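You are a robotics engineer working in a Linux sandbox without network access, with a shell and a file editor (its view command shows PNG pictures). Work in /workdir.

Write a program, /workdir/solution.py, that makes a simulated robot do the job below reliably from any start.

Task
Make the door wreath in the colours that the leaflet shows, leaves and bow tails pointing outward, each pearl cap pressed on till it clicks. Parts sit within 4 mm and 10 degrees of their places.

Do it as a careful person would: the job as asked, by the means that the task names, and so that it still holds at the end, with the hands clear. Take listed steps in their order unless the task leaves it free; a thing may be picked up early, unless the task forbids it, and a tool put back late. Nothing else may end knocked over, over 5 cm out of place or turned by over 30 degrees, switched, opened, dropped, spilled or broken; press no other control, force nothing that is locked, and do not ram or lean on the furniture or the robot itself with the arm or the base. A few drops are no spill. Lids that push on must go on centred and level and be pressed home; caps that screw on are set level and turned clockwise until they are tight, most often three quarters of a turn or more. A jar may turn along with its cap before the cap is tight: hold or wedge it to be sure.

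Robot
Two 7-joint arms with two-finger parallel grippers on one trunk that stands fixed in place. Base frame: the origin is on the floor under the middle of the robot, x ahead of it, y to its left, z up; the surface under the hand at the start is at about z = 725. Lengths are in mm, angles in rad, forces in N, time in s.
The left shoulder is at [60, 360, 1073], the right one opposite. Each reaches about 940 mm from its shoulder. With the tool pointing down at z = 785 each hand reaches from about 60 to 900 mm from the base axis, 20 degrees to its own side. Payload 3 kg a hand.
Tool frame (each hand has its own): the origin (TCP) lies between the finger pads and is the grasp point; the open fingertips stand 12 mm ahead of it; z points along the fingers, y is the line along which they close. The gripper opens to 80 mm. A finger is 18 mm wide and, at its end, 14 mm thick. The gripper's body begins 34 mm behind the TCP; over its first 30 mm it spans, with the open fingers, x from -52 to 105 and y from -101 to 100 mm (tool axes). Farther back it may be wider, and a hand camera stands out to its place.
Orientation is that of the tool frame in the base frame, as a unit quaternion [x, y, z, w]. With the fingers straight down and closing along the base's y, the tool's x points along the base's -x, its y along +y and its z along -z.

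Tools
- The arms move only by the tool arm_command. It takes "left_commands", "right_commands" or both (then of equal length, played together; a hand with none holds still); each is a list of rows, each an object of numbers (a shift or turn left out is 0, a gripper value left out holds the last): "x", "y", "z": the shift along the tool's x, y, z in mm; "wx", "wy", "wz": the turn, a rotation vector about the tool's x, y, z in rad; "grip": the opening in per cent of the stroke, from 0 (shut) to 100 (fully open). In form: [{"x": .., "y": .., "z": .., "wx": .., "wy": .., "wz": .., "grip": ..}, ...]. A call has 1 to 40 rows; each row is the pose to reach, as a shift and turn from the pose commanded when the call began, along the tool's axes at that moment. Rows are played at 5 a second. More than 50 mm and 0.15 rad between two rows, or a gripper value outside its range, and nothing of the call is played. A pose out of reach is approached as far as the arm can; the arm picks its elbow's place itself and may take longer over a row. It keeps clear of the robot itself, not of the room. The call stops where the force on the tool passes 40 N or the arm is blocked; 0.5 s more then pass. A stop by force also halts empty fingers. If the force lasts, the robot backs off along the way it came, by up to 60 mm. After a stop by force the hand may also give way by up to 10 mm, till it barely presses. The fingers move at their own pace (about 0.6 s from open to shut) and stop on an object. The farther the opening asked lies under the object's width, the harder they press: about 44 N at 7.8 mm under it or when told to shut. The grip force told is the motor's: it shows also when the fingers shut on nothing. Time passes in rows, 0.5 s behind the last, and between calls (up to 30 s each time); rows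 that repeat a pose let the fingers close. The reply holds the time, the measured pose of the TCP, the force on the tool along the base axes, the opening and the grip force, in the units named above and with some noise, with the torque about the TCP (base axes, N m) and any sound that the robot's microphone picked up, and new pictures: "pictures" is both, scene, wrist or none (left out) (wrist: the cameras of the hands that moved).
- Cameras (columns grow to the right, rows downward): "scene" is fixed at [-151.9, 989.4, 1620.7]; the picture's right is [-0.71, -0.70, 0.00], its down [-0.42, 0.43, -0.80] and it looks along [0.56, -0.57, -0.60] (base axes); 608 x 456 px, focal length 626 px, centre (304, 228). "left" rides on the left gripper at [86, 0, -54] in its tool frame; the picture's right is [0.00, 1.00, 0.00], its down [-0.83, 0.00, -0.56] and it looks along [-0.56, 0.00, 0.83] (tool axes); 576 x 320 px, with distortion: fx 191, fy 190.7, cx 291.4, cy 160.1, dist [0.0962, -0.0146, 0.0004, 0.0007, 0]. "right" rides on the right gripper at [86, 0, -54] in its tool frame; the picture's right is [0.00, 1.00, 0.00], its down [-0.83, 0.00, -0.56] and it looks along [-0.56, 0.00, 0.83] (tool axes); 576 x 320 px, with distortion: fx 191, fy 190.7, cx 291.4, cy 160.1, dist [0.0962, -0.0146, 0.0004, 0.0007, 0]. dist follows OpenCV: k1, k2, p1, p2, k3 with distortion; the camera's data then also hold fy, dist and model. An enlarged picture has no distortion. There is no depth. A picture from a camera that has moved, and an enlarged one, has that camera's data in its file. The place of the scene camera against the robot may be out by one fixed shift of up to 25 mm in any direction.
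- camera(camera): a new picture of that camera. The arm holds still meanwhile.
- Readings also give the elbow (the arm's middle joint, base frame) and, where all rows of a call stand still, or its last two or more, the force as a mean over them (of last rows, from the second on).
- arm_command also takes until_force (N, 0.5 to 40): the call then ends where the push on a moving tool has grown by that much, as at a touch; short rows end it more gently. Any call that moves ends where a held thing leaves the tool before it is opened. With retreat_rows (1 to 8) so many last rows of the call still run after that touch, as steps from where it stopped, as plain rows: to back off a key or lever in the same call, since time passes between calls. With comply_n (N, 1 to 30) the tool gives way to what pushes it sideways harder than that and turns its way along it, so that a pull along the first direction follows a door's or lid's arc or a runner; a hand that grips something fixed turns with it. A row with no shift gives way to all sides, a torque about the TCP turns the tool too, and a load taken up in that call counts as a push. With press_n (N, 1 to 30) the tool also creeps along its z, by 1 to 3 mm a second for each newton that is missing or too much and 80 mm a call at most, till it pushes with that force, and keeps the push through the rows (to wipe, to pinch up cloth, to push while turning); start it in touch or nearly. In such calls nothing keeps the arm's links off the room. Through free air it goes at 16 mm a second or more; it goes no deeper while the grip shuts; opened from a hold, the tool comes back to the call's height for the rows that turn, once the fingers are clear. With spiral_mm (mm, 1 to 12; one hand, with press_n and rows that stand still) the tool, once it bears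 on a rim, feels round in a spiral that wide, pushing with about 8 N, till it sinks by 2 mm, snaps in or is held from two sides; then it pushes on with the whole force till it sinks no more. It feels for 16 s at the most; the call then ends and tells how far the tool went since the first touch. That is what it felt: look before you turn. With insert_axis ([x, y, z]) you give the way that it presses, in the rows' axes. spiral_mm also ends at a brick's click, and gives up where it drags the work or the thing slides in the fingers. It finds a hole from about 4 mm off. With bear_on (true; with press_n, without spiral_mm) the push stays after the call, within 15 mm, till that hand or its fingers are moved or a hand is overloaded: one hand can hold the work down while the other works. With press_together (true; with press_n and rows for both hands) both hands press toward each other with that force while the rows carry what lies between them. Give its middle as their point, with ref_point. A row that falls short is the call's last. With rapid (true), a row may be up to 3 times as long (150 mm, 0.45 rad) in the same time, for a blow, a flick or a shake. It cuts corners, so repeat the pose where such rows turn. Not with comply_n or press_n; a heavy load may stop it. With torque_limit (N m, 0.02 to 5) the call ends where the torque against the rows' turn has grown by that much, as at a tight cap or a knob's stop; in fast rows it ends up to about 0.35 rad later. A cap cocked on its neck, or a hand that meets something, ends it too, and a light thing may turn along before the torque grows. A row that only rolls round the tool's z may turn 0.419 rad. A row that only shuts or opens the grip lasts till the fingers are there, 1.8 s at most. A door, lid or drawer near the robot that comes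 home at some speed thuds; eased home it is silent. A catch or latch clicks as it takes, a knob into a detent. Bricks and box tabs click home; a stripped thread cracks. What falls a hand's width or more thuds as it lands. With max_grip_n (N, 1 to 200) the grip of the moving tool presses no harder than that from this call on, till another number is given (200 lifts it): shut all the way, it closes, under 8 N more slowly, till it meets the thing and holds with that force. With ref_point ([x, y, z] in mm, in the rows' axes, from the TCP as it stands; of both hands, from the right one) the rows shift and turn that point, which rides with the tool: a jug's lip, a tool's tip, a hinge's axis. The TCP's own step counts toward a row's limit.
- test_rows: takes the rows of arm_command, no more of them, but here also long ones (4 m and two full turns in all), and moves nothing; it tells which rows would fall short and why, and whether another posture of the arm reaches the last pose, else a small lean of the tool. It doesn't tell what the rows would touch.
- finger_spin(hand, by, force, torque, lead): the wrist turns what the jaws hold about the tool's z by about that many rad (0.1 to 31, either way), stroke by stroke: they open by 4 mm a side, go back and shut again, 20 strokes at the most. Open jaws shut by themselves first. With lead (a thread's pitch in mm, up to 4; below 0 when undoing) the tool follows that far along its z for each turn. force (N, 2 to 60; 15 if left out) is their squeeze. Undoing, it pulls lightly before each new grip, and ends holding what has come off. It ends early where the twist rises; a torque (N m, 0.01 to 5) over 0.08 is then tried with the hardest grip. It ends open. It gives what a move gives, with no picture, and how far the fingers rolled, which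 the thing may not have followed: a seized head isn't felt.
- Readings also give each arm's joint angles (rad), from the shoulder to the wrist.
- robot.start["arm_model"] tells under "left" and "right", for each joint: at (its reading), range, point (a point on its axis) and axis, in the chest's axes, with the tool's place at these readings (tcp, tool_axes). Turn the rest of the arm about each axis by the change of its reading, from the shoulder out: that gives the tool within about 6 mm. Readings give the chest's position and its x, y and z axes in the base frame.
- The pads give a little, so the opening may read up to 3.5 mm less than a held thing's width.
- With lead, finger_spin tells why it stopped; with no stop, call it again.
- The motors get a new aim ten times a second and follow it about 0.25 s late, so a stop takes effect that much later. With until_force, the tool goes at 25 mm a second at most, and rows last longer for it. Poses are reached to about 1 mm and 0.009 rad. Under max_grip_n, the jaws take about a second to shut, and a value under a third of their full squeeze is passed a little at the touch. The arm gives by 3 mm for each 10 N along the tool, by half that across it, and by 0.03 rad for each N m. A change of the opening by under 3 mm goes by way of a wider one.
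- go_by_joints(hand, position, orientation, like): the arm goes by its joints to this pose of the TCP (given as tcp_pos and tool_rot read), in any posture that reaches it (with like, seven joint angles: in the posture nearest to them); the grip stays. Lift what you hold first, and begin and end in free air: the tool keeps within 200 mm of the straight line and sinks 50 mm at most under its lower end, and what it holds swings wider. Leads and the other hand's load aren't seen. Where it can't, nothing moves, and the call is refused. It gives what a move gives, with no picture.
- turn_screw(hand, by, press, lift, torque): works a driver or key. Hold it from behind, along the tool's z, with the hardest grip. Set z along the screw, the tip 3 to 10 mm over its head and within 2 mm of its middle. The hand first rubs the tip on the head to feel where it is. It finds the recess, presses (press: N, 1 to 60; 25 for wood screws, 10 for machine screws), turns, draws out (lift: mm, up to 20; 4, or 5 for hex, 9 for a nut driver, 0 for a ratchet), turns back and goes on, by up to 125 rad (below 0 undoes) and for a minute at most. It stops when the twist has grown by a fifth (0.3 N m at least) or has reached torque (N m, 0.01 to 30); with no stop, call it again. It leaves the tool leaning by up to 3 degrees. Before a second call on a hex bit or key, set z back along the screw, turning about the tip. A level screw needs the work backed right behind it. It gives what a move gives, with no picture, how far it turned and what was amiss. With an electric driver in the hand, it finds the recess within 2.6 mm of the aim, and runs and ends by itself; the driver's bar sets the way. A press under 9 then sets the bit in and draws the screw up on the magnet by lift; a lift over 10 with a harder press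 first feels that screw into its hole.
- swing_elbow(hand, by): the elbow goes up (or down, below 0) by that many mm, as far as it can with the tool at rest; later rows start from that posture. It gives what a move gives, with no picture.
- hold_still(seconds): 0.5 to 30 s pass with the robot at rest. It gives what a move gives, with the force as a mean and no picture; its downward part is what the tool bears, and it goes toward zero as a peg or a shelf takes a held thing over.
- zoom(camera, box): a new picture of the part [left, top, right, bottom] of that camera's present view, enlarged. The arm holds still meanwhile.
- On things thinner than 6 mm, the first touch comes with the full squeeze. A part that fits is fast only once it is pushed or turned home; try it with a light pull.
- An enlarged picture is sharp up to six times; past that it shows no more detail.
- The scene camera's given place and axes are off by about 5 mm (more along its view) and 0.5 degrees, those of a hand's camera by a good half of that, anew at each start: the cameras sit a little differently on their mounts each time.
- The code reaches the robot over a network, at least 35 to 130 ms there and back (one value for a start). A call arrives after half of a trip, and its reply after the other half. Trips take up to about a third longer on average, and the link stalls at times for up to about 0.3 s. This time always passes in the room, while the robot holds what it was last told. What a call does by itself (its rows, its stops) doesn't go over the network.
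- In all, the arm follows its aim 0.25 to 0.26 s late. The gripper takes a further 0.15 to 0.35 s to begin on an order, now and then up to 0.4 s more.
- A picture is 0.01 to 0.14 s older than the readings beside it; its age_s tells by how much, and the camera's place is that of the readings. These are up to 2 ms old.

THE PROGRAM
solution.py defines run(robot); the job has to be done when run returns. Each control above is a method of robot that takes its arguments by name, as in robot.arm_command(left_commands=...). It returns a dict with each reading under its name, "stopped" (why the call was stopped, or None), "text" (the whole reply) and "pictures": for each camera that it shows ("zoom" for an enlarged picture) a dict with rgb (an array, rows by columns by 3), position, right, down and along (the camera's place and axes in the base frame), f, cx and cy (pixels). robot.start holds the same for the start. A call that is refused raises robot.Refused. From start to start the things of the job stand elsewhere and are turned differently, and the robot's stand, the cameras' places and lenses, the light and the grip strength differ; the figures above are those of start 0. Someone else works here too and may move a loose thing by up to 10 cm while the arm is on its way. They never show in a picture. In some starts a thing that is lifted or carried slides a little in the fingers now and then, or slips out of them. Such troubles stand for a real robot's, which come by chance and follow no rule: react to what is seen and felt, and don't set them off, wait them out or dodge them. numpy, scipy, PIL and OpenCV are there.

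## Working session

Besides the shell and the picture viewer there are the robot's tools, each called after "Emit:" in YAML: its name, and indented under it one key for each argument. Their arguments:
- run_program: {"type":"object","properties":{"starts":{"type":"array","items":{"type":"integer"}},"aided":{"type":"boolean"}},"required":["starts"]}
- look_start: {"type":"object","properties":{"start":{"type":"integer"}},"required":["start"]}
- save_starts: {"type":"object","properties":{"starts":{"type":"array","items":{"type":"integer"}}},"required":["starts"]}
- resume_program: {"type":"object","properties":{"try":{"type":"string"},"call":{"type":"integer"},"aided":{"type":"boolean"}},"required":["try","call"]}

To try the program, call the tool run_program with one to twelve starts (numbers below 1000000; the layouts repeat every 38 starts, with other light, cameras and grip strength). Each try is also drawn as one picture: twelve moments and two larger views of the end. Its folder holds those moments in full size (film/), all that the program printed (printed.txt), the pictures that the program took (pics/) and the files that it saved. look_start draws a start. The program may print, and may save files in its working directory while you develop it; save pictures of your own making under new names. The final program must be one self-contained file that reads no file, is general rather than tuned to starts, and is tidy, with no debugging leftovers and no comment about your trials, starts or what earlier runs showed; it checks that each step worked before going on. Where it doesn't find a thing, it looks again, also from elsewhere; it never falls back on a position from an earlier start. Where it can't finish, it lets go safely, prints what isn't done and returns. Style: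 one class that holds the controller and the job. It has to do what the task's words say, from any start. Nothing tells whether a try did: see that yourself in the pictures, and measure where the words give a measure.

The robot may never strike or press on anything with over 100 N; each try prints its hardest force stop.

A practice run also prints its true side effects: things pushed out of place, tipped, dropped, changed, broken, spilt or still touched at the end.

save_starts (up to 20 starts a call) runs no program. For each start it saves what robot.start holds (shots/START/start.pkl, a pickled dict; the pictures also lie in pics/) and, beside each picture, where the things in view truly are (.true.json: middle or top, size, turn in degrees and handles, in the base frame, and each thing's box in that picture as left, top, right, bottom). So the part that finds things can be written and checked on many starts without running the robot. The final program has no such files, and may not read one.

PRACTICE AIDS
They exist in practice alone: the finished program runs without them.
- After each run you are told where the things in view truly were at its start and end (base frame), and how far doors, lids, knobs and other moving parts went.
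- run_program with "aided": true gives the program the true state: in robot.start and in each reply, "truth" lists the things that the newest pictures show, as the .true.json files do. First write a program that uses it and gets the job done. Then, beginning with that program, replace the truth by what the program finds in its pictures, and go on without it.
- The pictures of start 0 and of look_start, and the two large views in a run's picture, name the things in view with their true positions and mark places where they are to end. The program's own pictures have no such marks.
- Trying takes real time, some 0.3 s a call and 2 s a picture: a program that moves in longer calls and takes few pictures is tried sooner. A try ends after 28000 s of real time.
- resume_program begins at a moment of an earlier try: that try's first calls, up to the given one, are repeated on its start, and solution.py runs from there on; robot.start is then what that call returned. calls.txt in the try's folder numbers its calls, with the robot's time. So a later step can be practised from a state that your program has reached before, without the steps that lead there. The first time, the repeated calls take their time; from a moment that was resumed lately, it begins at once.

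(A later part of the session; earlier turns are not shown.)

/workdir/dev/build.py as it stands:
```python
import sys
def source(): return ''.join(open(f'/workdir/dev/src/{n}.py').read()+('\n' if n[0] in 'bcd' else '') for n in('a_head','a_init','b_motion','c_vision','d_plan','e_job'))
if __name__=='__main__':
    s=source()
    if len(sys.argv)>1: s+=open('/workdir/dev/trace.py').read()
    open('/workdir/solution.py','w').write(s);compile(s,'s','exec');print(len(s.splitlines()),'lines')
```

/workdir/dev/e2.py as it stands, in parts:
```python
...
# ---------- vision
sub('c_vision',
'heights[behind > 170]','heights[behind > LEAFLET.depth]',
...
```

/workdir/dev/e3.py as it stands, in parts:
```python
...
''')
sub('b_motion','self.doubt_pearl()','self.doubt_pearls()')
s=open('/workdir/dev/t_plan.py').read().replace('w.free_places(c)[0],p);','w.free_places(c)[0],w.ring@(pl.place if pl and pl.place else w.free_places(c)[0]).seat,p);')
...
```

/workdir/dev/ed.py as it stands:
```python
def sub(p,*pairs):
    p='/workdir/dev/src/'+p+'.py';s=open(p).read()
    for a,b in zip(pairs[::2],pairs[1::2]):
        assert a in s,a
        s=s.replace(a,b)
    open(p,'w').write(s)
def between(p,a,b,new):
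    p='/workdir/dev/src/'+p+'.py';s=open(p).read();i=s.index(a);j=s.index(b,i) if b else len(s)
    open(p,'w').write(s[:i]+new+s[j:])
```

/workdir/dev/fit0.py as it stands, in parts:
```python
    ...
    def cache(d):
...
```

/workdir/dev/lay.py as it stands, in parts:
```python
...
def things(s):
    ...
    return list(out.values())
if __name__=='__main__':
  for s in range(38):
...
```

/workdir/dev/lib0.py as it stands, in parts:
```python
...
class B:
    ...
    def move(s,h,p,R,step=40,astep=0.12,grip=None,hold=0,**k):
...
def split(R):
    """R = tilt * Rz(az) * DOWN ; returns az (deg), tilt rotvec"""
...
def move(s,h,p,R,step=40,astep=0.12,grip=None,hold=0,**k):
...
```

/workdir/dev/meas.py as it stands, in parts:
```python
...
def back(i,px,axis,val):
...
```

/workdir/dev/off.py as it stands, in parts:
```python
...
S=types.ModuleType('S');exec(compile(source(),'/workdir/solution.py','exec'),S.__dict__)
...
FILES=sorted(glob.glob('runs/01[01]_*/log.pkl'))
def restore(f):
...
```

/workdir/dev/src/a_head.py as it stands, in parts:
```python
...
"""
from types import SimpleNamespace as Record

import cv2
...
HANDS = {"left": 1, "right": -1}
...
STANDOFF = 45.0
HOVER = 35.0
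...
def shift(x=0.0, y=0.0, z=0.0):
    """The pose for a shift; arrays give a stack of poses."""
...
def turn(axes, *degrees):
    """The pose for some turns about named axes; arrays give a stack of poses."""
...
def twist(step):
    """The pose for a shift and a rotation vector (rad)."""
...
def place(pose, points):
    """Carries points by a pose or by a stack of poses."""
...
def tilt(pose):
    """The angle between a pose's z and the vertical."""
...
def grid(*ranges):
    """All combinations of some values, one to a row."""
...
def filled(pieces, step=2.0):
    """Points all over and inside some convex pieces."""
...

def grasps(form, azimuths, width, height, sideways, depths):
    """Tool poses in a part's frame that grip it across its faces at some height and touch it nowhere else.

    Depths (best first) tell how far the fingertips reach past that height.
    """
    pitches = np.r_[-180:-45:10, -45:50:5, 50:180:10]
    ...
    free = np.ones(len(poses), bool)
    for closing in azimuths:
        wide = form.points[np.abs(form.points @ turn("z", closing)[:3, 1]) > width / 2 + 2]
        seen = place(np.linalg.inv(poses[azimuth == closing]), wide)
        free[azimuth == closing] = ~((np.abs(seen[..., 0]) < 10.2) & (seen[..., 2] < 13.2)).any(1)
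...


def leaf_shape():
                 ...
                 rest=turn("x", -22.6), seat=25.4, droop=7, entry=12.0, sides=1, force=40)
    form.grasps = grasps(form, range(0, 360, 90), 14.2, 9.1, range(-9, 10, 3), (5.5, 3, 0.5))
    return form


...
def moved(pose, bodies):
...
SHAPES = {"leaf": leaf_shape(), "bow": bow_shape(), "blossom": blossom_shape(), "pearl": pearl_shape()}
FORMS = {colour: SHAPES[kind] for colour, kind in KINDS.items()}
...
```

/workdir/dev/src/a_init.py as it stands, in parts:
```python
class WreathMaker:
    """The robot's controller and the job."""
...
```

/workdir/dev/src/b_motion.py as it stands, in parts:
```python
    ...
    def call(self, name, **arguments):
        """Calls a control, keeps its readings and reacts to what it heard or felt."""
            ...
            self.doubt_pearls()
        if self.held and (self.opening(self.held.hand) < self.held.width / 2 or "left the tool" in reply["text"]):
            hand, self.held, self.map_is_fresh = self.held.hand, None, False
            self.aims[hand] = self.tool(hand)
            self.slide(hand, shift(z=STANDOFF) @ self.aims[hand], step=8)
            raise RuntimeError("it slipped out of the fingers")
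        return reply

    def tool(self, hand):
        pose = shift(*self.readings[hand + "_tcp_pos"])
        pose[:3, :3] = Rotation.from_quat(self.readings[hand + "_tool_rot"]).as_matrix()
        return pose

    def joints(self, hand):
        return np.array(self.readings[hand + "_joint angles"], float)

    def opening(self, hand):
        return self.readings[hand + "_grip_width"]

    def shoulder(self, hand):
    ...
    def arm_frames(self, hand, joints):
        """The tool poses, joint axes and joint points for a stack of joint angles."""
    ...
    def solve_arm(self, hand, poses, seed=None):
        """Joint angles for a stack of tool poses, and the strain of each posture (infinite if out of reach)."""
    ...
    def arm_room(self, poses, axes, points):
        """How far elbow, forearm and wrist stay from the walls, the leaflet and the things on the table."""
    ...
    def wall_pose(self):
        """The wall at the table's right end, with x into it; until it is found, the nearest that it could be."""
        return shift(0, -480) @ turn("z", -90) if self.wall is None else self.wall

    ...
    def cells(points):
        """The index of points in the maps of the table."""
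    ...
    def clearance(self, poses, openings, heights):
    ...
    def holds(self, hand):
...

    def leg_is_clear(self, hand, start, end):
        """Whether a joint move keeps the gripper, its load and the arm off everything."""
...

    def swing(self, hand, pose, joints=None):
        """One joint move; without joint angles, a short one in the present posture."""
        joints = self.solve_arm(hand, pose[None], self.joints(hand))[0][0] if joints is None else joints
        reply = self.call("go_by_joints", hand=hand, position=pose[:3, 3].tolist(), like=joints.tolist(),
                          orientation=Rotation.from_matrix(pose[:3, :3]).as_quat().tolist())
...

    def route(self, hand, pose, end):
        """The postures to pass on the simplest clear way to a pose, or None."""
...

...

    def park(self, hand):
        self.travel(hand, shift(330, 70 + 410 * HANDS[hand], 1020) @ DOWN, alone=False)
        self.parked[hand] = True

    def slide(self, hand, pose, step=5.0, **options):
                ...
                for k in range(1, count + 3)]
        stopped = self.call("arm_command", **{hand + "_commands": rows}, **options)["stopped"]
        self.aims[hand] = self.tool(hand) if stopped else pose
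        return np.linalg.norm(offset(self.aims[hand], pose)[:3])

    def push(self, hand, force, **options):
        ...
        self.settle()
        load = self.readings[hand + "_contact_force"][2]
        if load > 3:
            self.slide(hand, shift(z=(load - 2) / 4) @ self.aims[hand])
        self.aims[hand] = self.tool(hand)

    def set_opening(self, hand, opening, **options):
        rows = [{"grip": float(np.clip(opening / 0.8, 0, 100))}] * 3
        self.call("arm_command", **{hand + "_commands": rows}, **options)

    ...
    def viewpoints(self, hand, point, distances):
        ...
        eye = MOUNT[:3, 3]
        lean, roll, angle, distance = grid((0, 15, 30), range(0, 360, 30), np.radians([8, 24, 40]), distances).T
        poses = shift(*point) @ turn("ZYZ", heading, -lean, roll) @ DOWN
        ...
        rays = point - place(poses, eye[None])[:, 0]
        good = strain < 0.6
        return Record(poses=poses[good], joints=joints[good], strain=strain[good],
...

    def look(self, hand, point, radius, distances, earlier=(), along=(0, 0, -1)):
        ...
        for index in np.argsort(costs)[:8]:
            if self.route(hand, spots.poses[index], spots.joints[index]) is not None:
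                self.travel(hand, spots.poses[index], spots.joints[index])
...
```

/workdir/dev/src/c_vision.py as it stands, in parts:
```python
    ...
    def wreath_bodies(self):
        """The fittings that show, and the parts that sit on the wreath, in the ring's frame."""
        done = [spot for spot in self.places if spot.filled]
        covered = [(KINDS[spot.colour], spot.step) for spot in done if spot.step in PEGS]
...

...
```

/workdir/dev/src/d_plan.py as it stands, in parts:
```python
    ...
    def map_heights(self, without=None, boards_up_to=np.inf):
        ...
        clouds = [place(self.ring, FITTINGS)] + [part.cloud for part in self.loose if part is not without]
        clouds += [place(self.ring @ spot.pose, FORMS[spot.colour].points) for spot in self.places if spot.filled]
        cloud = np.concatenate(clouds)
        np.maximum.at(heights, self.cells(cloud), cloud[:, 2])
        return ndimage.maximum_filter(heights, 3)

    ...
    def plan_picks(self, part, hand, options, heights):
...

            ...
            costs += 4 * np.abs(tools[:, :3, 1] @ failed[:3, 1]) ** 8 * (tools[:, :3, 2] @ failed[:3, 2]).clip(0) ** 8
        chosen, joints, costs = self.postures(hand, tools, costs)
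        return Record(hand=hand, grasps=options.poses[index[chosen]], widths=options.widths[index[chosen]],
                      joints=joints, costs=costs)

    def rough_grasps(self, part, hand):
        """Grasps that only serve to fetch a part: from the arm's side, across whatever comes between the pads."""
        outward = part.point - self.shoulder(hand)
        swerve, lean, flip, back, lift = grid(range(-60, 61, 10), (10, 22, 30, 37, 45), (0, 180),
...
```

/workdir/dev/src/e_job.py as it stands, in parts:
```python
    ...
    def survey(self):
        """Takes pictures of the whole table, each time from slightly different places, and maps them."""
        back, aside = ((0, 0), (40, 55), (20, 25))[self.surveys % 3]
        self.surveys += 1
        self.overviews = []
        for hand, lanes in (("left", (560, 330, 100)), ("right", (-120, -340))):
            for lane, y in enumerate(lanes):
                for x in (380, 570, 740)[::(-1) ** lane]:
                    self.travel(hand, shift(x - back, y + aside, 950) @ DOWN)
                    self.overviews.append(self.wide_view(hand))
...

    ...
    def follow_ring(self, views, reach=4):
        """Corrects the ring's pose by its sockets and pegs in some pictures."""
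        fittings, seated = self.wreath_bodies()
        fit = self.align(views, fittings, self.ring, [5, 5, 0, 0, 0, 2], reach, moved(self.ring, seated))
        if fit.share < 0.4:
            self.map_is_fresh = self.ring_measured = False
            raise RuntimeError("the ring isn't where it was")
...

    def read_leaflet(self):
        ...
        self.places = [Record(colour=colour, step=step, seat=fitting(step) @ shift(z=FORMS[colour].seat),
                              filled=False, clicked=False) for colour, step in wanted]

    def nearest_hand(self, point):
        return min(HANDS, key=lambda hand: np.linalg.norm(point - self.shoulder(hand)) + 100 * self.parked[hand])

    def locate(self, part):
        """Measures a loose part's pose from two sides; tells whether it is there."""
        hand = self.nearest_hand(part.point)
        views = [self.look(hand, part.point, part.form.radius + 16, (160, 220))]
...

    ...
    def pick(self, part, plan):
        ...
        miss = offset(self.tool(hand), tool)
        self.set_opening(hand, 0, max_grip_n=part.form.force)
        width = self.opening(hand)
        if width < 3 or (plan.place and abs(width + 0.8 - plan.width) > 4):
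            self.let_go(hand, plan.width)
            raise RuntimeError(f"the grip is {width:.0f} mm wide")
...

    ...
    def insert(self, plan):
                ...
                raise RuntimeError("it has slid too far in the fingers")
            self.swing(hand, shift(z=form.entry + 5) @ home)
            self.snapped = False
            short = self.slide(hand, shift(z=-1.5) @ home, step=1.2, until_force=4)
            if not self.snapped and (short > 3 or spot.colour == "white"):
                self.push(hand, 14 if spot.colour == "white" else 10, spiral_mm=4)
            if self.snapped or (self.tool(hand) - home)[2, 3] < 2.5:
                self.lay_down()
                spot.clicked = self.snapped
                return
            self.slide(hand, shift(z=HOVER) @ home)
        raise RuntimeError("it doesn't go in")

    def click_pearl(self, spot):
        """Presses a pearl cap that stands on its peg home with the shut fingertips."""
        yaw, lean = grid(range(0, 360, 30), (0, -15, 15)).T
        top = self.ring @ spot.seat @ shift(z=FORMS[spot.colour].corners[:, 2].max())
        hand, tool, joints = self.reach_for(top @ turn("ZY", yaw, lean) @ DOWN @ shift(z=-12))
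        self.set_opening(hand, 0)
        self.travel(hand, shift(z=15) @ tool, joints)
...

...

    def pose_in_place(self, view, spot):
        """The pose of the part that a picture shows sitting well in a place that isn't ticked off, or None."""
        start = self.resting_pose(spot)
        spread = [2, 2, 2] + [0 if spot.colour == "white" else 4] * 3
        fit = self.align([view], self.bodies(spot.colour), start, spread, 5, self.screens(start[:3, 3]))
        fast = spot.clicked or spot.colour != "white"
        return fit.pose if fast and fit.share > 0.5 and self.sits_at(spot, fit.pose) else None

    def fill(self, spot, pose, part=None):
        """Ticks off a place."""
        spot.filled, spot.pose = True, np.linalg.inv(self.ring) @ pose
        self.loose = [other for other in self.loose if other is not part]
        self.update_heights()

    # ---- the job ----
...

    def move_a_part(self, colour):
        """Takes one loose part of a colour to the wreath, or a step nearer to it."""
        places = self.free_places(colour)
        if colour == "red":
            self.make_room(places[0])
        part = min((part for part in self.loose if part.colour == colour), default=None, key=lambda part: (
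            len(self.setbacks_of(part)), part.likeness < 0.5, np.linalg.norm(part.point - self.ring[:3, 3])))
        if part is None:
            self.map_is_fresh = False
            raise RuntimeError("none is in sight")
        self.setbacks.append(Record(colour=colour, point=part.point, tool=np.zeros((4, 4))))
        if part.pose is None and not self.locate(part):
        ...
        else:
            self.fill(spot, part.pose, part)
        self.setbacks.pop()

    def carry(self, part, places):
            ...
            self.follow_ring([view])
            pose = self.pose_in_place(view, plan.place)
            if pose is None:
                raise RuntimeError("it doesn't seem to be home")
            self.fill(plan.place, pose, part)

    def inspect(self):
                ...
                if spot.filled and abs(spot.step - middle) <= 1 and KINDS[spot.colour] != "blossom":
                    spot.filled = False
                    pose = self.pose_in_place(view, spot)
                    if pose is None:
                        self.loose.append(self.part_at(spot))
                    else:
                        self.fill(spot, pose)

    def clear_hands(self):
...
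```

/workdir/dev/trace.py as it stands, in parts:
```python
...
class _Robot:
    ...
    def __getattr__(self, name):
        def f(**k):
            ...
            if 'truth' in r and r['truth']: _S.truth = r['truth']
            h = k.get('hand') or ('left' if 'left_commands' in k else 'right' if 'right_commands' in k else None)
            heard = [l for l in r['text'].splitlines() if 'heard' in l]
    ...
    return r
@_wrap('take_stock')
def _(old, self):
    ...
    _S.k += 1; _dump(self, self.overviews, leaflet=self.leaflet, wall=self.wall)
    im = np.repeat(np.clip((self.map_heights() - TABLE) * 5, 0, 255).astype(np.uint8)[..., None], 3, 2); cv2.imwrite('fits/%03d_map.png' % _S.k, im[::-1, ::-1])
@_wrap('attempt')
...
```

View /workdir/dev/m1.png

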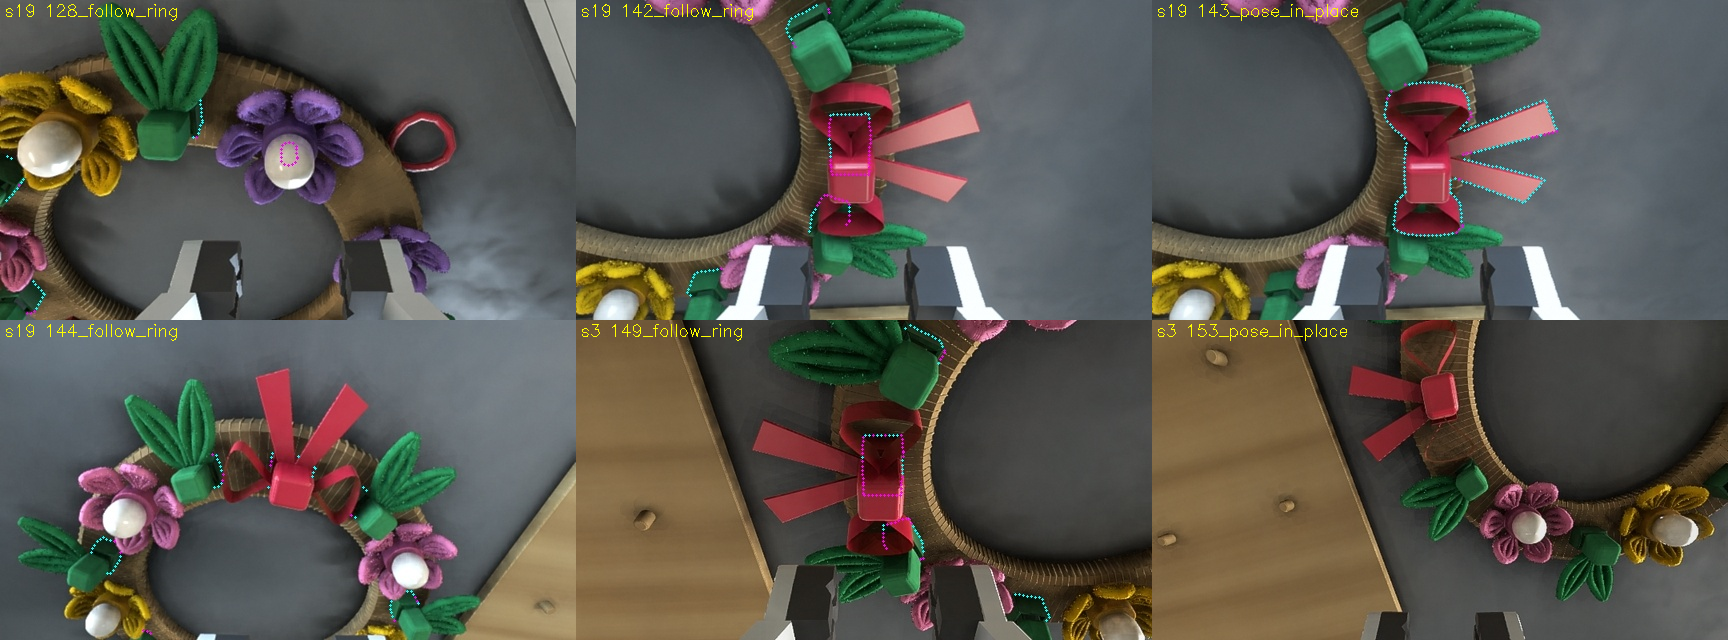

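```bash
cd /workdir; cp -r dev/src dev/src_013; python - <<'E'
import sys;sys.path.insert(0,'dev')
from ed import *
sub('a_head','from types import SimpleNamespace as Record\n','from functools import cache\nfrom types import SimpleNamespace as Record\n',
'''def grasps(form, azimuths, width, height, sideways, depths):
    """Tool poses in a part's frame that grip it across its faces at some height and touch it nowhere else.

    Depths (best first) tell how far the fingertips reach past that height.
    """''','''def grasps(form, azimuths, width, height, sideways, depths, slack=2.0):
    """Tool poses in a part's frame that grip it across its faces at some height and touch it nowhere else.

    Depths (best first) tell how far the fingertips reach past that height; slack is what may stand out of the faces.
    """''',
'''    for closing in azimuths:
        wide = form.points[np.abs(form.points @ turn("z", closing)[:3, 1]) > width / 2 + 2]
''','''    points = filled(form.pieces, min(slack + 1, 2))
    for closing in azimuths:
        wide = points[np.abs(points @ turn("z", closing)[:3, 1]) > width / 2 + slack]
''','(5.5, 3, 0.5))','(5.5, 3, 0.5), 0.1)')

between('b_motion','        if self.held and (self.opening','    def tool(self','''        if self.held and (self.opening(self.held.hand) < self.held.width / 2 or "left the tool" in reply["text"]):
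            self.lose_hold()
        return reply

    def lose_hold(self):
        """Gives up a part that has slipped; if the fingers still have it by some edge, it is kept to be put back."""
        held, self.held, self.map_is_fresh = self.held, None, False
        self.aims[held.hand] = self.tool(held.hand)
        self.call("hold_still", seconds=1.0)
        if self.opening(held.hand) > 1.5:
            held.width = self.opening(held.hand)
            self.held = held
        else:
            self.set_opening(held.hand, held.width)
        self.slide(held.hand, shift(z=STANDOFF) @ self.aims[held.hand], step=8)
        raise RuntimeError("it slipped in the fingers")

''')
sub('b_motion','return shift(0, -480)','return shift(0, -500)')
between('b_motion','    def leg_is_clear','    def swing','''    def room_at(self, hand, joints):
        """For a stack of postures: where the tool is, the room round the gripper and its load, and round the arm."""
        poses, axes, points = self.arm_frames(hand, joints)
        room = self.clearance(poses, self.opening(hand), self.heights)
        if self.holds(hand):
            load = place(poses @ self.held.pose, self.held.part.form.corners)
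            room = np.minimum(room, (load[..., 2] - self.heights[self.cells(load)]).min(1))
        return Record(spots=poses[:, :3, 3], gripper=room, arm=self.arm_room(poses, axes, points))

    def leg_risk(self, hand, start, end, ends):
        """How much a joint move eats into the margins round things; these shrink toward the ends of a whole way."""
        steps = np.linspace(0, 1, int(np.abs(end - start).max() / 0.025) + 8)[:, None]
        room = self.room_at(hand, start + steps * (end - start))
        away = np.linalg.norm(room.spots[:, None] - ends.spots, axis=2)
        needed = np.minimum(ends.gripper - 1 + 0.15 * away, 15).min(1)
        bulge = np.linalg.norm(room.spots - room.spots[0] - steps * (room.spots[-1] - room.spots[0]), axis=1).max()
        return max((needed - room.gripper).max(), 2 * (min(*ends.arm, 8) - 4 - room.arm.min()), (bulge - 140) / 10, 0)

    def ways_out(self, hand, joints):
        """A few postures that are higher up and more in the open than a given one."""
        pose = self.arm_frames(hand, joints[None])[0][0]
        inward = (self.shoulder(hand) + [450, 0, 0] - pose[:3, 3])[:2]
        inward = inward / max(np.linalg.norm(inward), 1.0)
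        raised = [shift(*(far * inward), high) @ pose for far, high in ((15, 70), (90, 70), (40, 160))]
        return list(self.solve_arm(hand, np.array(raised + [pose @ shift(z=-70)]), joints)[0])

''')
between('b_motion','    def route(self','    def park','''    def route(self, hand, end, detour=False):
        """The postures to pass on the simplest clear way to another, or on the least tight one; and its risk."""
        start = self.joints(hand)
        middle = np.r_[(start[0] + end[0]) / 2, 0, 0, 2.3, 0, 0.85, (start[6] + end[6]) / 2]
        stations = [start, end, middle] + self.ways_out(hand, start) + self.ways_out(hand, end)
        ends = self.room_at(hand, np.array([start, end]))
        risk = cache(lambda a, b: self.leg_risk(hand, stations[a], stations[b], ends))
        ways = [[0, *out, *via, *back, 1] for via in ([], [2])[detour:]
                for out in ([], [3], [4], [5], [6]) for back in ([], [7], [8], [9], [10])]
        best = np.inf, []
        for way in sorted(ways, key=len):
            if all(risk(*leg) < best[0] for leg in zip(way, way[1:])):
                best = max(risk(*leg) for leg in zip(way, way[1:])), way
            if best[0] == 0:
                break
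        return [stations[index] for index in best[1][1:-1]], best[0]

    def travel(self, hand, pose, joints=None, alone=True):
        """Takes the tool to a pose by a clear way, the other arm being parked first."""
        for other in HANDS:
            if alone and other != hand and not self.parked[other]:
                self.park(other)
        self.parked[hand] = False
        joints = self.solve_arm(hand, pose[None], joints)[0][0]
        for detour in (False, True):
            stations, risk = self.route(hand, joints, detour)
            if risk > 6:
                break
            try:
                for posture in stations:
                    self.swing(hand, self.arm_frames(hand, posture[None])[0][0], posture)
                return self.swing(hand, pose, joints)
            except self.robot.Refused:
                continue
        raise RuntimeError(f"no clear way for the {hand} arm")

''')
sub('b_motion','shift(330, 70 + 410 * HANDS[hand], 1020)','shift(400, 90 + 400 * HANDS[hand], 1020)',
'''    def swing(self, hand, pose, joints=None):
        """One joint move; without joint angles, a short one in the present posture."""
        joints = self.solve_arm(hand, pose[None], self.joints(hand))[0][0] if joints is None else joints
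''','''    def swing(self, hand, pose, joints):
        """One joint move."""
''',
'''        load = self.readings[hand + "_contact_force"][2]
        if load > 3:
            self.slide(hand, shift(z=(load - 2) / 4) @ self.aims[hand])
''','''        load = np.array(self.readings[hand + "_contact_force"])
        if load[2] > 3:
            self.slide(hand, shift(*(load * [0.15, 0.15, 0.33])) @ self.aims[hand])
''',
'''        self.call("arm_command", **{hand + "_commands": rows}, **options)

    # ---- pictures''','''        return self.call("arm_command", **{hand + "_commands": rows}, **options)["stopped"]

    # ---- pictures''',
'''        rows = [{"grip"''','''        """Moves the fingers; tells why they were stopped, if they were."""
        rows = [{"grip"''',
'grid((0, 15, 30), range','grid((-20, 0, 15, 30), range','good = strain < 0.6','good = strain < 1.0',
'if self.route(hand, spots.poses[index], spots.joints[index]) is not None:','if self.route(hand, spots.joints[index])[1] == 0:')

sub('c_vision','done = [spot for spot in self.places if spot.filled]','done = [spot for spot in self.places if spot.pose is not None]')
sub('d_plan','''        clouds += [place(self.ring @ spot.pose, FORMS[spot.colour].points) for spot in self.places if spot.filled]
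''','''        clouds += [place(self.ring @ spot.pose, FORMS[spot.colour].points)
                   for spot in self.places if spot.pose is not None]
''',
'''        chosen, joints, costs = self.postures(hand, tools, costs)
        return Record(hand=hand, grasps=options.poses[index[chosen]], widths=options.widths[index[chosen]],
                      joints=joints, costs=costs)
''','''        chosen, joints, costs = self.postures(hand, tools, costs)
        joints, strain = self.solve_arm(hand, tools[chosen] @ shift(z=-STANDOFF), joints)
        reached = np.isfinite(strain)
        index = index[chosen[reached]]
        return Record(hand=hand, grasps=options.poses[index], widths=options.widths[index],
                      joints=joints[reached], costs=costs[reached])
''')
sub('e_job','(-120, -340)','(-100, -310)',
'''        fit = self.align(views, fittings, self.ring, [5, 5, 0, 0, 0, 2], reach, moved(self.ring, seated))
        if fit.share < 0.4:
''','''        spread = [5, 5, 0, 0, 0, 2]
        fit = self.align(views, fittings, self.ring, spread, reach, moved(self.ring, seated))
        if fit.share < 0.5:
            fit = max(fit, self.align(views, fittings + seated, self.ring, spread, 10), key=lambda fit: fit.share)
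        if fit.share < 0.4:
''',
'''"""Corrects the ring's pose by its sockets and pegs in some pictures."""''','''"""Corrects the ring's pose by its sockets and pegs in some pictures, or else by all that is on it."""''',
'filled=False, clicked=False)','pose=None, filled=False, clicked=False)',
'''    def nearest_hand(self, point):
        return min(HANDS, key=lambda hand: np.linalg.norm(point - self.shoulder(hand)) + 100 * self.parked[hand])
''','''    def handiest(self, point):
        """The hand for which a point is neither too far nor too near."""
        spans = {hand: np.linalg.norm((point - self.shoulder(hand))[:2]) for hand in HANDS}
        return min(HANDS, key=lambda hand: max(spans[hand], 1700 - 3 * spans[hand]) + 100 * self.parked[hand])
''','self.nearest_hand(','self.handiest(',
'''        self.set_opening(hand, 0, max_grip_n=part.form.force)
        width = self.opening(hand)
        if width < 3 or (plan.place and abs(width + 0.8 - plan.width) > 4):
''','''        stopped = all(self.set_opening(hand, 0, max_grip_n=part.form.force) for _ in range(2))
        width = self.opening(hand)
        if stopped or width < max(0.4 * plan.width, 3) or (plan.place and abs(width + 0.8 - plan.width) > 4):
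''')
between('e_job','            self.swing(hand, shift(z=form.entry','    def click_pearl','''            self.snapped = False
            if self.slide(hand, shift(z=form.entry + 4) @ home, until_force=4) < 1:
                self.slide(hand, shift(z=-1.5) @ home, step=1.2, until_force=4)
                for options in ({}, {"spiral_mm": 4}):
                    if not self.is_home(spot, home):
                        self.push(hand, 14 if spot.colour == "white" else 8, **options)
            if self.snapped or (self.tool(hand) - home)[2, 3] < 2.5:
                spot.pose, spot.clicked = np.linalg.inv(self.ring) @ plan.target @ turn("x", -form.droop), self.snapped
                return self.lay_down()
            self.slide(hand, shift(z=HOVER) @ home)
        raise RuntimeError("it doesn't go in")

    def is_home(self, spot, tool):
        """Whether the held part has clicked, or else has got down to where the tool was to take it."""
        return self.snapped or (spot.colour != "white" and (self.tool(self.held.hand) - tool)[2, 3] < 1.5)

''')
sub('e_job','''        """The pose of the part that a picture shows sitting well in a place that isn't ticked off, or None."""
        start = self.resting_pose(spot)
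        spread = [2, 2, 2] + [0 if spot.colour == "white" else 4] * 3
        fit = self.align([view], self.bodies(spot.colour), start, spread, 5, self.screens(start[:3, 3]))
        fast = spot.clicked or spot.colour != "white"
        return fit.pose if fast and fit.share > 0.5 and self.sits_at(spot, fit.pose) else None

    def fill(self, spot, pose, part=None):
        """Ticks off a place."""
        spot.filled, spot.pose = True, np.linalg.inv(self.ring) @ pose
        self.loose = [other for other in self.loose if other is not part]
        self.update_heights()
''','''        """Ticks off a place if a picture shows its part sitting well there; otherwise it is left in doubt."""
        start, before, spot.pose = self.ring @ spot.pose, spot.pose, None
        spread = [2, 2, 2] + [0 if spot.colour == "white" else 4] * 3
        fit = self.align([view], self.bodies(spot.colour), start, spread, 5, self.screens(start[:3, 3]))
        spot.pose, spot.filled = before, False
        if (spot.clicked or spot.colour != "white") and fit.share > 0.5 and self.sits_at(spot, fit.pose):
            self.fill(spot, fit.pose)

    def fill(self, spot, pose):
        """Ticks off a place."""
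        spot.filled, spot.pose = True, np.linalg.inv(self.ring) @ pose
        self.forget_parts_at(spot)

    def forget_parts_at(self, spot):
        point = self.part_at(spot).point
        self.loose = [part for part in self.loose
                      if part.colour != spot.colour or np.linalg.norm((part.point - point)[:2]) > 25]
        self.update_heights()
''','def pose_in_place(self, view, spot):','def check_place(self, view, spot):',
'''            pose = self.pose_in_place(view, plan.place)
            if pose is None:
                raise RuntimeError("it doesn't seem to be home")
            self.fill(plan.place, pose, part)
''','''            self.check_place(view, plan.place)
            if not plan.place.filled:
                raise RuntimeError("it doesn't seem to be home")
''',
'''                    spot.filled = False
                    pose = self.pose_in_place(view, spot)
                    if pose is None:
                        self.loose.append(self.part_at(spot))
                    else:
                        self.fill(spot, pose)
''','''                    self.check_place(view, spot)
''',
'self.fill(spot, part.pose, part)','self.fill(spot, part.pose)',
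'''        if colour == "red":
            self.make_room(places[0])
        part = min((part for part in self.loose if part.colour == colour), default=None, key=lambda part: (
            len(self.setbacks_of(part)), part.likeness < 0.5, np.linalg.norm(part.point - self.ring[:3, 3])))
        if part is None:
            self.map_is_fresh = False
            raise RuntimeError("none is in sight")
        self.setbacks''','''        if colour == "red" and places[0].pose is None:
            self.make_room(places[0])
        part = self.next_part(colour, places)
        self.setbacks''',
'''    def move_a_part(self, colour):''','''    def next_part(self, colour, places):
        """The part to see to: one whose place is in doubt, else the loose one with the fewest setbacks."""
        for spot in places:
            if spot.pose is not None:
                self.forget_parts_at(spot)
                spot.pose = None
                self.loose.append(self.part_at(spot))
                return self.loose[-1]
        parts = [part for part in self.loose if part.colour == colour]
        if not parts:
            self.map_is_fresh = False
            raise RuntimeError("none is in sight")
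        return min(parts, key=lambda part: (len(self.setbacks_of(part)), part.likeness < 0.5,
                                            np.linalg.norm(part.point - self.ring[:3, 3])))

    def move_a_part(self, colour):''')
E
python - <<'E'
import sys;sys.path.insert(0,'/workdir/dev')
from off import *
g=S.SHAPES['leaf'].grasps;print(len(g.poses))
for P,c in zip(g.poses,g.costs):
    if S.tilt(P)<21 and P[2,2]<0 and P[1,0]>.5 and c<1: print(P[:3,3],round(float(np.degrees(np.arcsin(P[1,2])))),round(c,2))
E
grep -n "none is in sight" -B3 -A3 runs/013_start33/trace.txt | cut -c1-200; grep STOCK runs/013_start33/trace.txt | cut -c1-160
```

```text
1058
[ 0.   -0.6  16.23] -20 0.25
[ 0.    0.26 18.58] -20 0.4
[ 0.    1.11 20.93] -20 0.85
[-0.   -1.22 16.15] -15 0.25
[-0.   -0.57 18.57] -15 0.4
[-0.    0.08 20.98] -15 0.85
[-0.   -1.83 16.02] -10 0.25
[-0.   -1.39 18.48] -10 0.4
[-0.   -0.96 20.95] -10 0.85
[ 0.    2.   20.43] -10 0.6
[-0.   -2.42 15.84] -5 0.25
[-0.   -2.2  18.33] -5 0.4
[-0.   -1.99 20.82] -5 0.85
[ 0.    1.   20.56] -5 0.6
[ 0.    3.99 20.29] -5 0.85
[-0.  -3.  18.1] 0 0.4
[-0.  -3.  20.6] 0 0.85
[ 0.   0.  20.6] 0 0.6
[ 0.   3.  20.6] 0 0.85
[-0.   -3.77 17.8 ] 5 0.4
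[-0.   -3.99 20.29] 5 0.85
[-0.   -0.78 18.07] 5 0.15
[-0.   -1.   20.56] 5 0.6
[ 0.    2.2  18.33] 5 0.4
[ 0.    1.99 20.82] 5 0.85
[-0.   -4.52 17.44] 10 0.4
[-0.   -4.95 19.9 ] 10 0.85
[-0.   -1.56 17.96] 10 0.15
[-0.   -2.   20.43] 10 0.6
[ 0.    1.39 18.48] 10 0.4
[ 0.    0.96 20.95] 10 0.85
[-0.   -5.23 17.02] 15 0.4
[-0.   -5.87 19.43] 15 0.85
[-0.   -2.33 17.79] 15 0.15
[-0.   -2.98 20.21] 15 0.6
[ 0.    0.57 18.57] 15 0.4
[ 0.   -0.08 20.98] 15 0.85
[-0.   -5.04 14.18] 20 0.25
[-0.   -5.9  16.53] 20 0.4
[-0.   -6.75 18.88] 20 0.85
[-0.   -3.08 17.56] 20 0.15
[-0.   -3.93 19.91] 20 0.6
[-0.   -0.26 18.58] 20 0.4
[-0.   -1.11 20.93] 20 0.85
235-  fit 77 follow_ring q0.81 [-1.3  0.5 -0.  -0.  -0.  -0.3] 
236-  fit 78 pose_in_place q0.84 [ 0.6 -0.1  0.6 -0.9  1.  -0.6]  truth-fit [-0.4  0.2  0.2] y9.0 t0
237--- #437 pink blossom True clock 712 cpu 55
238:TROUBLE #437 pink blossom: none is in sight ['move_a_part']
239--- #437 pink blossom False clock 712 cpu 55
240-STOCK #483 [642.8  80.5 725. ] y90 t0 leaflet [828.  30. 725.] y5 t0 wall [ 500. -562.  725.] y-90 t0 [0, 1, 6, 1, 2, 2] [-1.3 -0.9  3.5  0.2 -0.1 -0. ] [ 1.7 -0.   3.7 -0.3 -0.   0.2]
241-  fit 80 locate pink [917.5 405.7 737. ] q0.93 [934.2 405.9 725.8] y98 t1 low 725.6  truth-fit [ 0.2 -0.1 -0.2] y8.0 t0
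STOCK #48 [644.  84. 725.] y89 t0 leaflet [828.  30. 725.] y5 t0 wall [ 500. -562.  725.] y-90 t0 [6, 1, 6, 2, 2, 2] [0. 0. 0. 0. 0. 0.] [0. 0. 0. 0. 0. 0.]
STOCK #91 [644.  81. 725.] y90 t0 leaflet [828.  30. 725.] y5 t0 wall [ 500. -562.  725.] y-90 t0 [6, 1, 6, 2, 2, 2] [-1.3 -0.9  3.5  0.2 -0.1 -0. ] [ 1.7 -0.  
STOCK #165 [644.  81. 725.] y90 t0 leaflet [828.  30. 725.] y5 t0 wall [ 500. -562.  725.] y-90 t0 [6, 1, 6, 1, 2, 2] [-1.3 -0.9  3.5  0.2 -0.1 -0. ] [ 1.7 -0. 
STOCK #483 [642.8  80.5 725. ] y90 t0 leaflet [828.  30. 725.] y5 t0 wall [ 500. -562.  725.] y-90 t0 [0, 1, 6, 1, 2, 2] [-1.3 -0.9  3.5  0.2 -0.1 -0. ] [ 1.7 -
STOCK #564 [642.8  80.5 725. ] y90 t0 leaflet [828.  30. 725.] y5 t0 wall [ 500. -562.  725.] y-90 t0 [0, 1, 6, 2, 2, 2] [-1.3 -0.9  3.5  0.2 -0.1 -0. ] [ 1.7 -
STOCK #621 [642.8  80.5 725. ] y90 t0 leaflet [828.  30. 725.] y5 t0 wall [ 500. -562.  725.] y-90 t0 [0, 1, 6, 2, 2, 2] [-1.3 -0.9  3.5  0.2 -0.1 -0. ] [ 1.7 -
STOCK #678 [642.8  80.5 725. ] y90 t0 leaflet [828.  30. 725.] y5 t0 wall [ 500. -562.  725.] y-90 t0 [0, 1, 6, 2, 2, 2] [-1.3 -0.9  3.5  0.2 -0.1 -0. ] [ 1.7 -
STOCK #735 [642.8  80.5 725. ] y90 t0 leaflet [828.  30. 725.] y5 t0 wall [ 500. -562.  725.] y-90 t0 [0, 1, 6, 2, 2, 2] [-1.3 -0.9  3.5  0.2 -0.1 -0. ] [ 1.7 -
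STOCK #793 [642.8  80.5 725. ] y90 t0 leaflet [828.  30. 725.] y5 t0 wall [ 500. -562.  725.] y-90 t0 [0, 1, 6, 1, 2, 2] [-1.3 -0.9  3.5  0.2 -0.1 -0. ] [ 1.7 -
```

```bash
cd /workdir; python - <<'E'
import sys;sys.path.insert(0,'dev')
from ed import *
sub('e_job','''        back, aside = ((0, 0), (40, 55), (20, 25))[self.surveys % 3]
''','''        aside = (0, 55, 25)[self.surveys % 3]
''','(380, 570, 740)','(380, 570, 755)','shift(x - back, y + aside, 950)','shift(x, y + aside, 950)')
E
cat > dev/mock.py <<'E'
"""kinematic dry run of the whole job: real maps, oracle vision"""
import sys;sys.path.insert(0,'/workdir/dev')
from off import *
from lay import things
import re,collections,traceback
R=S.Record;COL={'leaf':'green','ribb':'red','pear':'white','pink':'pink','yell':'yellow','purp':'purple'}
def sources():
    src={}
    for f in FILES: src[int(f.split('start')[1][:-8])]=f
    for d in sorted(glob.glob('runs/01[2-9]_*')+glob.glob('runs/0[2-9]*')):
        maps=sorted(glob.glob(d+'/fits/00[12]_map.png'))
        if maps: src[int(d.split('start')[1])%38]=maps[-1].replace('_map.png','.pkl')
    return src
class Bot:
    class Refused(Exception): pass
    def __init__(s,start): s.start=start;s.n=0;s.r=dict(start);s.r['text']='';s.r['stopped']=None;s.legs=0
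    def put(s,h,j):
        P=s.w.arm_frames(h,j[None])[0][0];s.r[h+'_joint angles']=j;s.r[h+'_tcp_pos']=P[:3,3];s.r[h+'_tool_rot']=S.Rotation.from_matrix(P[:3,:3]).as_quat();s.r[h+'_contact_force']=[0,0,0]
    def go_by_joints(s,hand,position,orientation,like):
        s.legs+=1;j=np.array(like);P=s.w.arm_frames(hand,j[None])[0][0]
        if np.linalg.norm(P[:3,3]-position)>1: print('   unreachable',hand,np.round(position),j);raise s.Refused('x')
        s.put(hand,j);return s.r
    def arm_command(s,**k):
        h='left' if 'left_commands' in k else 'right';row=k[h+'_commands'][-1]
        if 'grip' in row: s.r[h+'_grip_width']=row['grip']*.8 or s.width
        elif row:
            P=s.w.tool(h)@S.twist([row[a] for a in('x','y','z','wx','wy','wz')]);j,st=s.w.solve_arm(h,P[None],s.w.joints(h));s.put(h,j[0])
            if np.linalg.norm(s.r[h+'_tcp_pos']-P[:3,3])>3: print('   short %.0f'%np.linalg.norm(s.r[h+'_tcp_pos']-P[:3,3]),[f.name for f in traceback.extract_stack()][-5:-3])
        s.r['text']='heard: snap' if 'press_n' in k else '';return s.r
    def hold_still(s,**k): return s.r
def run(n,f):
    bot=Bot(pickle.load(open(f'shots/{n}/start.pkl','rb')));w=bot.w=S.WreathMaker(bot);out=[]
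    w.wide_view=lambda h:None;w.close_view=lambda *a:R(tool=w.tool(a[0]))
    if f:
        if f.endswith('log.pkl'): o,_=load(f)
        else: o,d=restore(f);o.overviews=d['views'];o.draw_layers();o.find_backdrop()
    class Stop(Exception): pass
    def draw():
        if not f: raise Stop
        w.layers=o.layers
    w.balance_colours=lambda:None;w.draw_layers=draw;w.calibrate=lambda v:1;w.follow_ring=lambda *a:None;w.measure_held=lambda:None;w.blossom_order=lambda v:['pink','yellow','purple']
    w.align=lambda views,bodies,pose,*a:R(pose=pose,share=1);T=things(n);moved={}
    def fit(views,c,point):
        for q in moved.get(c,[]):
            if np.linalg.norm(S.place(q,S.FORMS[c].middle[None])[0]-point)<5: return R(pose=q,share=1)
        t=min([t for t in T if COL.get(t['name'][:4])==c]+[dict(centre=[0,0,0])],key=lambda t:np.linalg.norm(point-t['centre']))
        if np.linalg.norm(point-t['centre'])>25: t=dict(centre=np.r_[point[:2],w.boards[w.cells(point)].clip(0,733)+9],yaw=0)
        form=S.FORMS[c];Q=S.turn('z',t['yaw']+{'red':180,'green':0}.get(c,30))@form.rest;pts=form.corners;mid=(pts.min(0)+pts.max(0))/2
        return R(pose=S.shift(*(t['centre']-S.place(Q,mid[None])[0]))@Q,share=1)
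    w.fit_part=fit
    def wrap(name,g): old=getattr(w,name);setattr(w,name,lambda *a,**k:g(old,*a,**k))
    def pick(old,part,plan):
        bot.width=plan.width-.8;(plan.place is None or plan.cost>2.5) and out.append('%s:%s%s(%.1f)'%(part.colour[0],plan.hand[0],plan.place.step if plan.place else 'R',plan.cost));old(part,plan)
    def lay(old): h=w.held;moved.setdefault(h.part.colour,[]).append(w.tool(h.hand)@h.pose);old()
    def route(old,*a):
        r=old(*a)
        if r[1]>0 and sys._getframe(2).f_code.co_name=='travel': out.append('risk%.1f@%s%s'%(r[1],sys._getframe(3).f_code.co_name,w.arm_frames(a[0],a[1][None])[0][0,:3,3].round()))
        return r
    def stock(old):
        keep=w.loose;old()
        if w.places: w.loose=keep;w.update_heights()
    wrap('pick',pick);wrap('lay_down',lay);wrap('route',route);wrap('take_stock',stock);t0=time.time()
    try: w.make_wreath()
    except Stop:
        for k in range(2):
            try: w.survey()
            except Stop: pass
    print(n,'legs',bot.legs,'%.0fs'%(time.time()-t0),' '.join(out),flush=True)
if __name__=='__main__':
    src=sources()
    for n in map(int,sys.argv[1:]): run(n,src.get(n))
E
python -c "
import sys;sys.path.insert(0,'dev')
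from mock import *
print(sorted(sources()))"; timeout 550 python dev/mock.py 2 4 6 8 10 25 37 14 2>&1 | uniq -c | cut -c1-300
```

```text
[0, 1, 3, 5, 7, 9, 11, 13, 14, 19, 20, 22, 23, 27, 30, 33, 34, 35]
      1 2 legs 51 1s 
      1 4 legs 51 1s 
      1 6 legs 51 1s 
      1 8 legs 51 1s 
      1 10 legs 51 1s 
      1 25 legs 51 1s 
      1 37 legs 51 1s 
      1 The wreath is done.
      1 14 legs 142 32s g:r1(4.8)
```

```bash
cd /workdir; export OMP_NUM_THREADS=1 OPENBLAS_NUM_THREADS=1; (timeout 570 python dev/mock.py 0 1 3 5 7 9 11 13 2>&1 | uniq -c | cut -c1-300 > /tmp/a.txt) & (timeout 570 python dev/mock.py 19 20 22 23 27 30 33 34 35 12 15 16 17 18 21 24 26 28 29 31 32 36 2>&1 | uniq -c | cut -c1-300 > /tmp/b.txt); wait; cat /tmp/a.txt /tmp/b.txt | grep -v "is done"
```

```text
      1 0 legs 146 34s 
      1 1 legs 143 33s g:r1(4.8)
      1 3 legs 166 43s g:r3(5.1) g:rR(3.2)
      1 5 legs 142 34s w:l2(3.9)
      1 7 legs 144 36s g:r-1(3.4) g:rR(5.4)
      1 9 legs 141 40s g:rR(3.3)
      1 11 legs 147 35s 
      1 13 legs 159 42s g:rR(7.5)
      1 19 legs 142 40s g:r-5(3.6) y:lR(5.2)
      1 20 legs 153 37s g:rR(7.5)
     37 white pearl: no hand can take it
      1 Not done: white pearl
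      1 22 legs 305 122s 
      1 23 legs 137 36s g:r-5(3.5) g:r-3(5.3) p:l2(2.9)
      1 27 legs 156 50s g:rR(3.1) r:rR(7.4)
      1 30 legs 142 38s g:rR(7.2)
      1 33 legs 160 44s p:lR(6.9)
      1 34 legs 145 33s g:r-3(3.4)
      1 35 legs 152 51s g:rR(6.5) g:rR(2.9)
      1 12 legs 51 1s 
      1 15 legs 51 1s 
      1 16 legs 51 1s 
      1 17 legs 51 1s 
      1 18 legs 51 1s 
      1 21 legs 52 1s 
      1 24 legs 52 1s 
      1 26 legs 51 1s 
      1 28 legs 51 1s 
      1 29 legs 51 1s 
      1 31 legs 51 1s 
      1 32 legs 51 1s 
      1 36 legs 51 1s 
```

```bash
cd /workdir; export OMP_NUM_THREADS=1; cat > dev/t_22.py <<'E'
import sys;sys.path.insert(0,'dev')
import mock
from mock import *
old=S.WreathMaker.free_part
def fp(self,part,places):
    print(part.point,part.likeness,[s.step for s in places],self.ring[:3,3],yaw(self.ring),self.leaflet[:3,3],yaw(self.leaflet));H=self.map_heights(part)
    for h in S.HANDS:
        pk=self.plan_picks(part,h,part.form.grasps,H);print(h,len(pk.costs),np.sort(pk.costs)[:3],len(pk.costs) and self.plan_seating(part,pk,places,H),len(pk.costs) and self.plan_relay(part,pk,H))
    im=np.repeat(np.clip((self.map_heights()-725)*5,0,255).astype(np.uint8)[...,None],3,2);cv2.imwrite('dev/m1.png',im[::-1,::-1]);sys.exit()
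S.WreathMaker.free_part=fp
run(22,sources()[22])
E
python dev/t_22.py; python -c "
import sys;sys.path.insert(0,'dev')
from lay import *
print([t['centre'] for t in things(22) if 'pearl' in t['name']])"; grep -h "PLAN.*white" runs/012_start22/trace.txt | cut -c1-200
```

```text
[869.89 360.74 733.  ] 1.2377952671106232 [2, -2] [654.  66. 725.] -91.0 [802. 120. 725.] 1.0
left 0 [] 0 0
right 0 [] 0 0
[[443.0, 275.0, 734.0], [419.0, 184.0, 734.0]]
PLAN #740 white right to -6 cost 0.2 w 18 tilt 0/0 grasp [ 0.  0. 18.] y30 t180 target [563.7  24.4 749.9] y-3 t0
PLAN #775 white right to 6 cost 0.2 w 18 tilt 0/0 grasp [-0. -0. 18.] y-90 t180 target [561.2 111.5 749.9] y5 t0
PLAN #839 white right to 4 cost 3.6 w 18 tilt 18/30 grasp [ 0.   7.  19.6] y90 t150 target [627.9 167.  749.9] y134 t0
PLAN #864 white right to 6 cost 0.2 w 18 tilt 0/0 grasp [-0. -0. 18.] y-90 t180 target [561.2 111.5 749.9] y5 t0
PLAN #901 white left to 4 cost 0.2 w 18 tilt 0/0 grasp [ 0.  0. 18.] y90 t180 target [628.1 167.4 749.9] y-46 t0
PLAN #933 white NONE
PLAN #939 white left to 2 cost 0.2 w 18 tilt 0/0 grasp [-0.  0. 18.] y150 t180 target [712.9 148.9 749.9] y-37 t0
PLAN #971 white right to -4 cost 2.1 w 18 tilt 22/15 grasp [ 1.8  3.1 21. ] y-120 t165 target [631.  -29.2 749.9] y48 t0
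PLAN #1029 white NONE
PLAN #1036 white right to RELAY cost 24.7 w 16 tilt 10/40 grasp [ 0.4 11.7 -3.8] y96 t60 target [455.7  -9.4 732.9] y34 t80
PLAN #1045 white NONE
PLAN #1052 white NONE
PLAN #1052 white NONE
PLAN #1052 white NONE
PLAN #1052 white NONE
PLAN #1052 white NONE
PLAN #1052 white NONE
PLAN #1052 white NONE
PLAN #1052 white NONE
PLAN #1052 white NONE
PLAN #1052 white NONE
PLAN #1052 white NONE
PLAN #1052 white NONE
PLAN #1052 white NONE
PLAN #1052 white NONE
```

View /workdir/dev/m1.png

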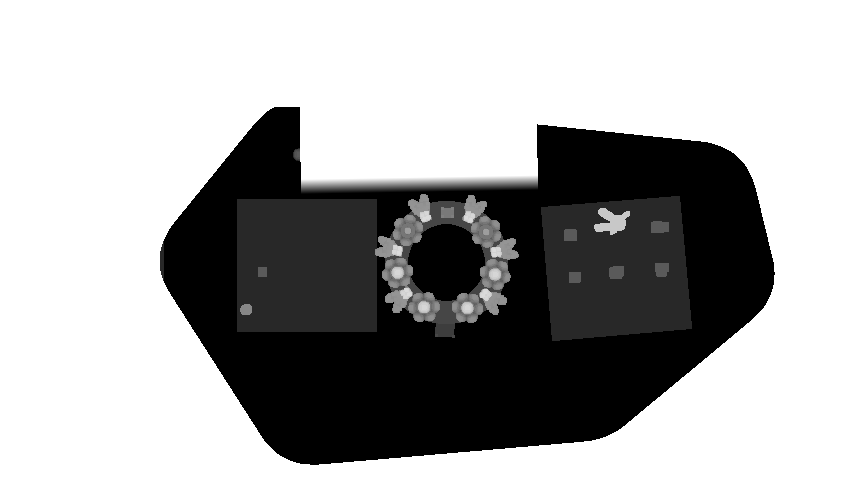

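```bash
cd /workdir; grep -h "locate white" runs/012_start22/trace.txt | cut -c1-150; python - <<'E'
import cv2,glob
im=cv2.imread('/workdir/shots/22/pics/000_scene.png');im=cv2.resize(im[60:420,0:480],None,fx=2.4,fy=2.4,interpolation=cv2.INTER_CUBIC);cv2.imwrite('/workdir/dev/m1.png',im)
E
```

```text
  fit 126 locate white [450.2 126.1 737. ] q1.00 [450.7 126.3 725.3] y-0 t0 low 725.3 
  fit 132 locate white [418.4 183.9 737. ] q1.00 [419.3 184.4 725.5] y0 t0 low 725.5  truth-fit [-0.3 -0.3 -0.5] y-155.0 t0
  fit 136 locate white [502.7 119.1 737. ] q0.77 [499.1 115.2 728.5] y127 t47 low 723.0  truth-fit [ 0.1  0.1 -0.5] y54.0 t130
  fit 142 locate white [442.7 274.7 737. ] q1.00 [442.9 275.5 725.4] y0 t0 low 725.4  truth-fit [ 0.1 -0.3 -0.4] y-13.0 t0
  fit 148 locate white [629.7 411.4 737. ] q1.00 [625.4 409.3 732.9] y-0 t0 low 732.9 
  fit 154 locate white [869.4 360.4 737. ] q0.95 [868.1 359.  724.7] y0 t0 low 724.7 
  fit 155 locate white [559.4 466.3 737. ] q1.00 [557.4 469.2 733. ] y0 t0 low 733.0 
  fit 161 locate white [504.7 119.7 734.8] q0.79 [506.4 122.5 729. ] y-10 t37 low 724.7  truth-fit [ 1.7  2.  -2.1] y59.0 t129
  fit 182 locate white [504.5 118.3 735.9] q0.92 [503.1 112.1 737.3] y140 t110 low 725.2  truth-fit [-0.4  0.4 -0.1] y38.0 t129
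  fit 185 locate white [509.1 119.1 741.6] q0.87 [516.  119.1 729.3] y1 t41 low 724.5  truth-fit [-0.3  2.9 -1.9] y14.0 t130
```

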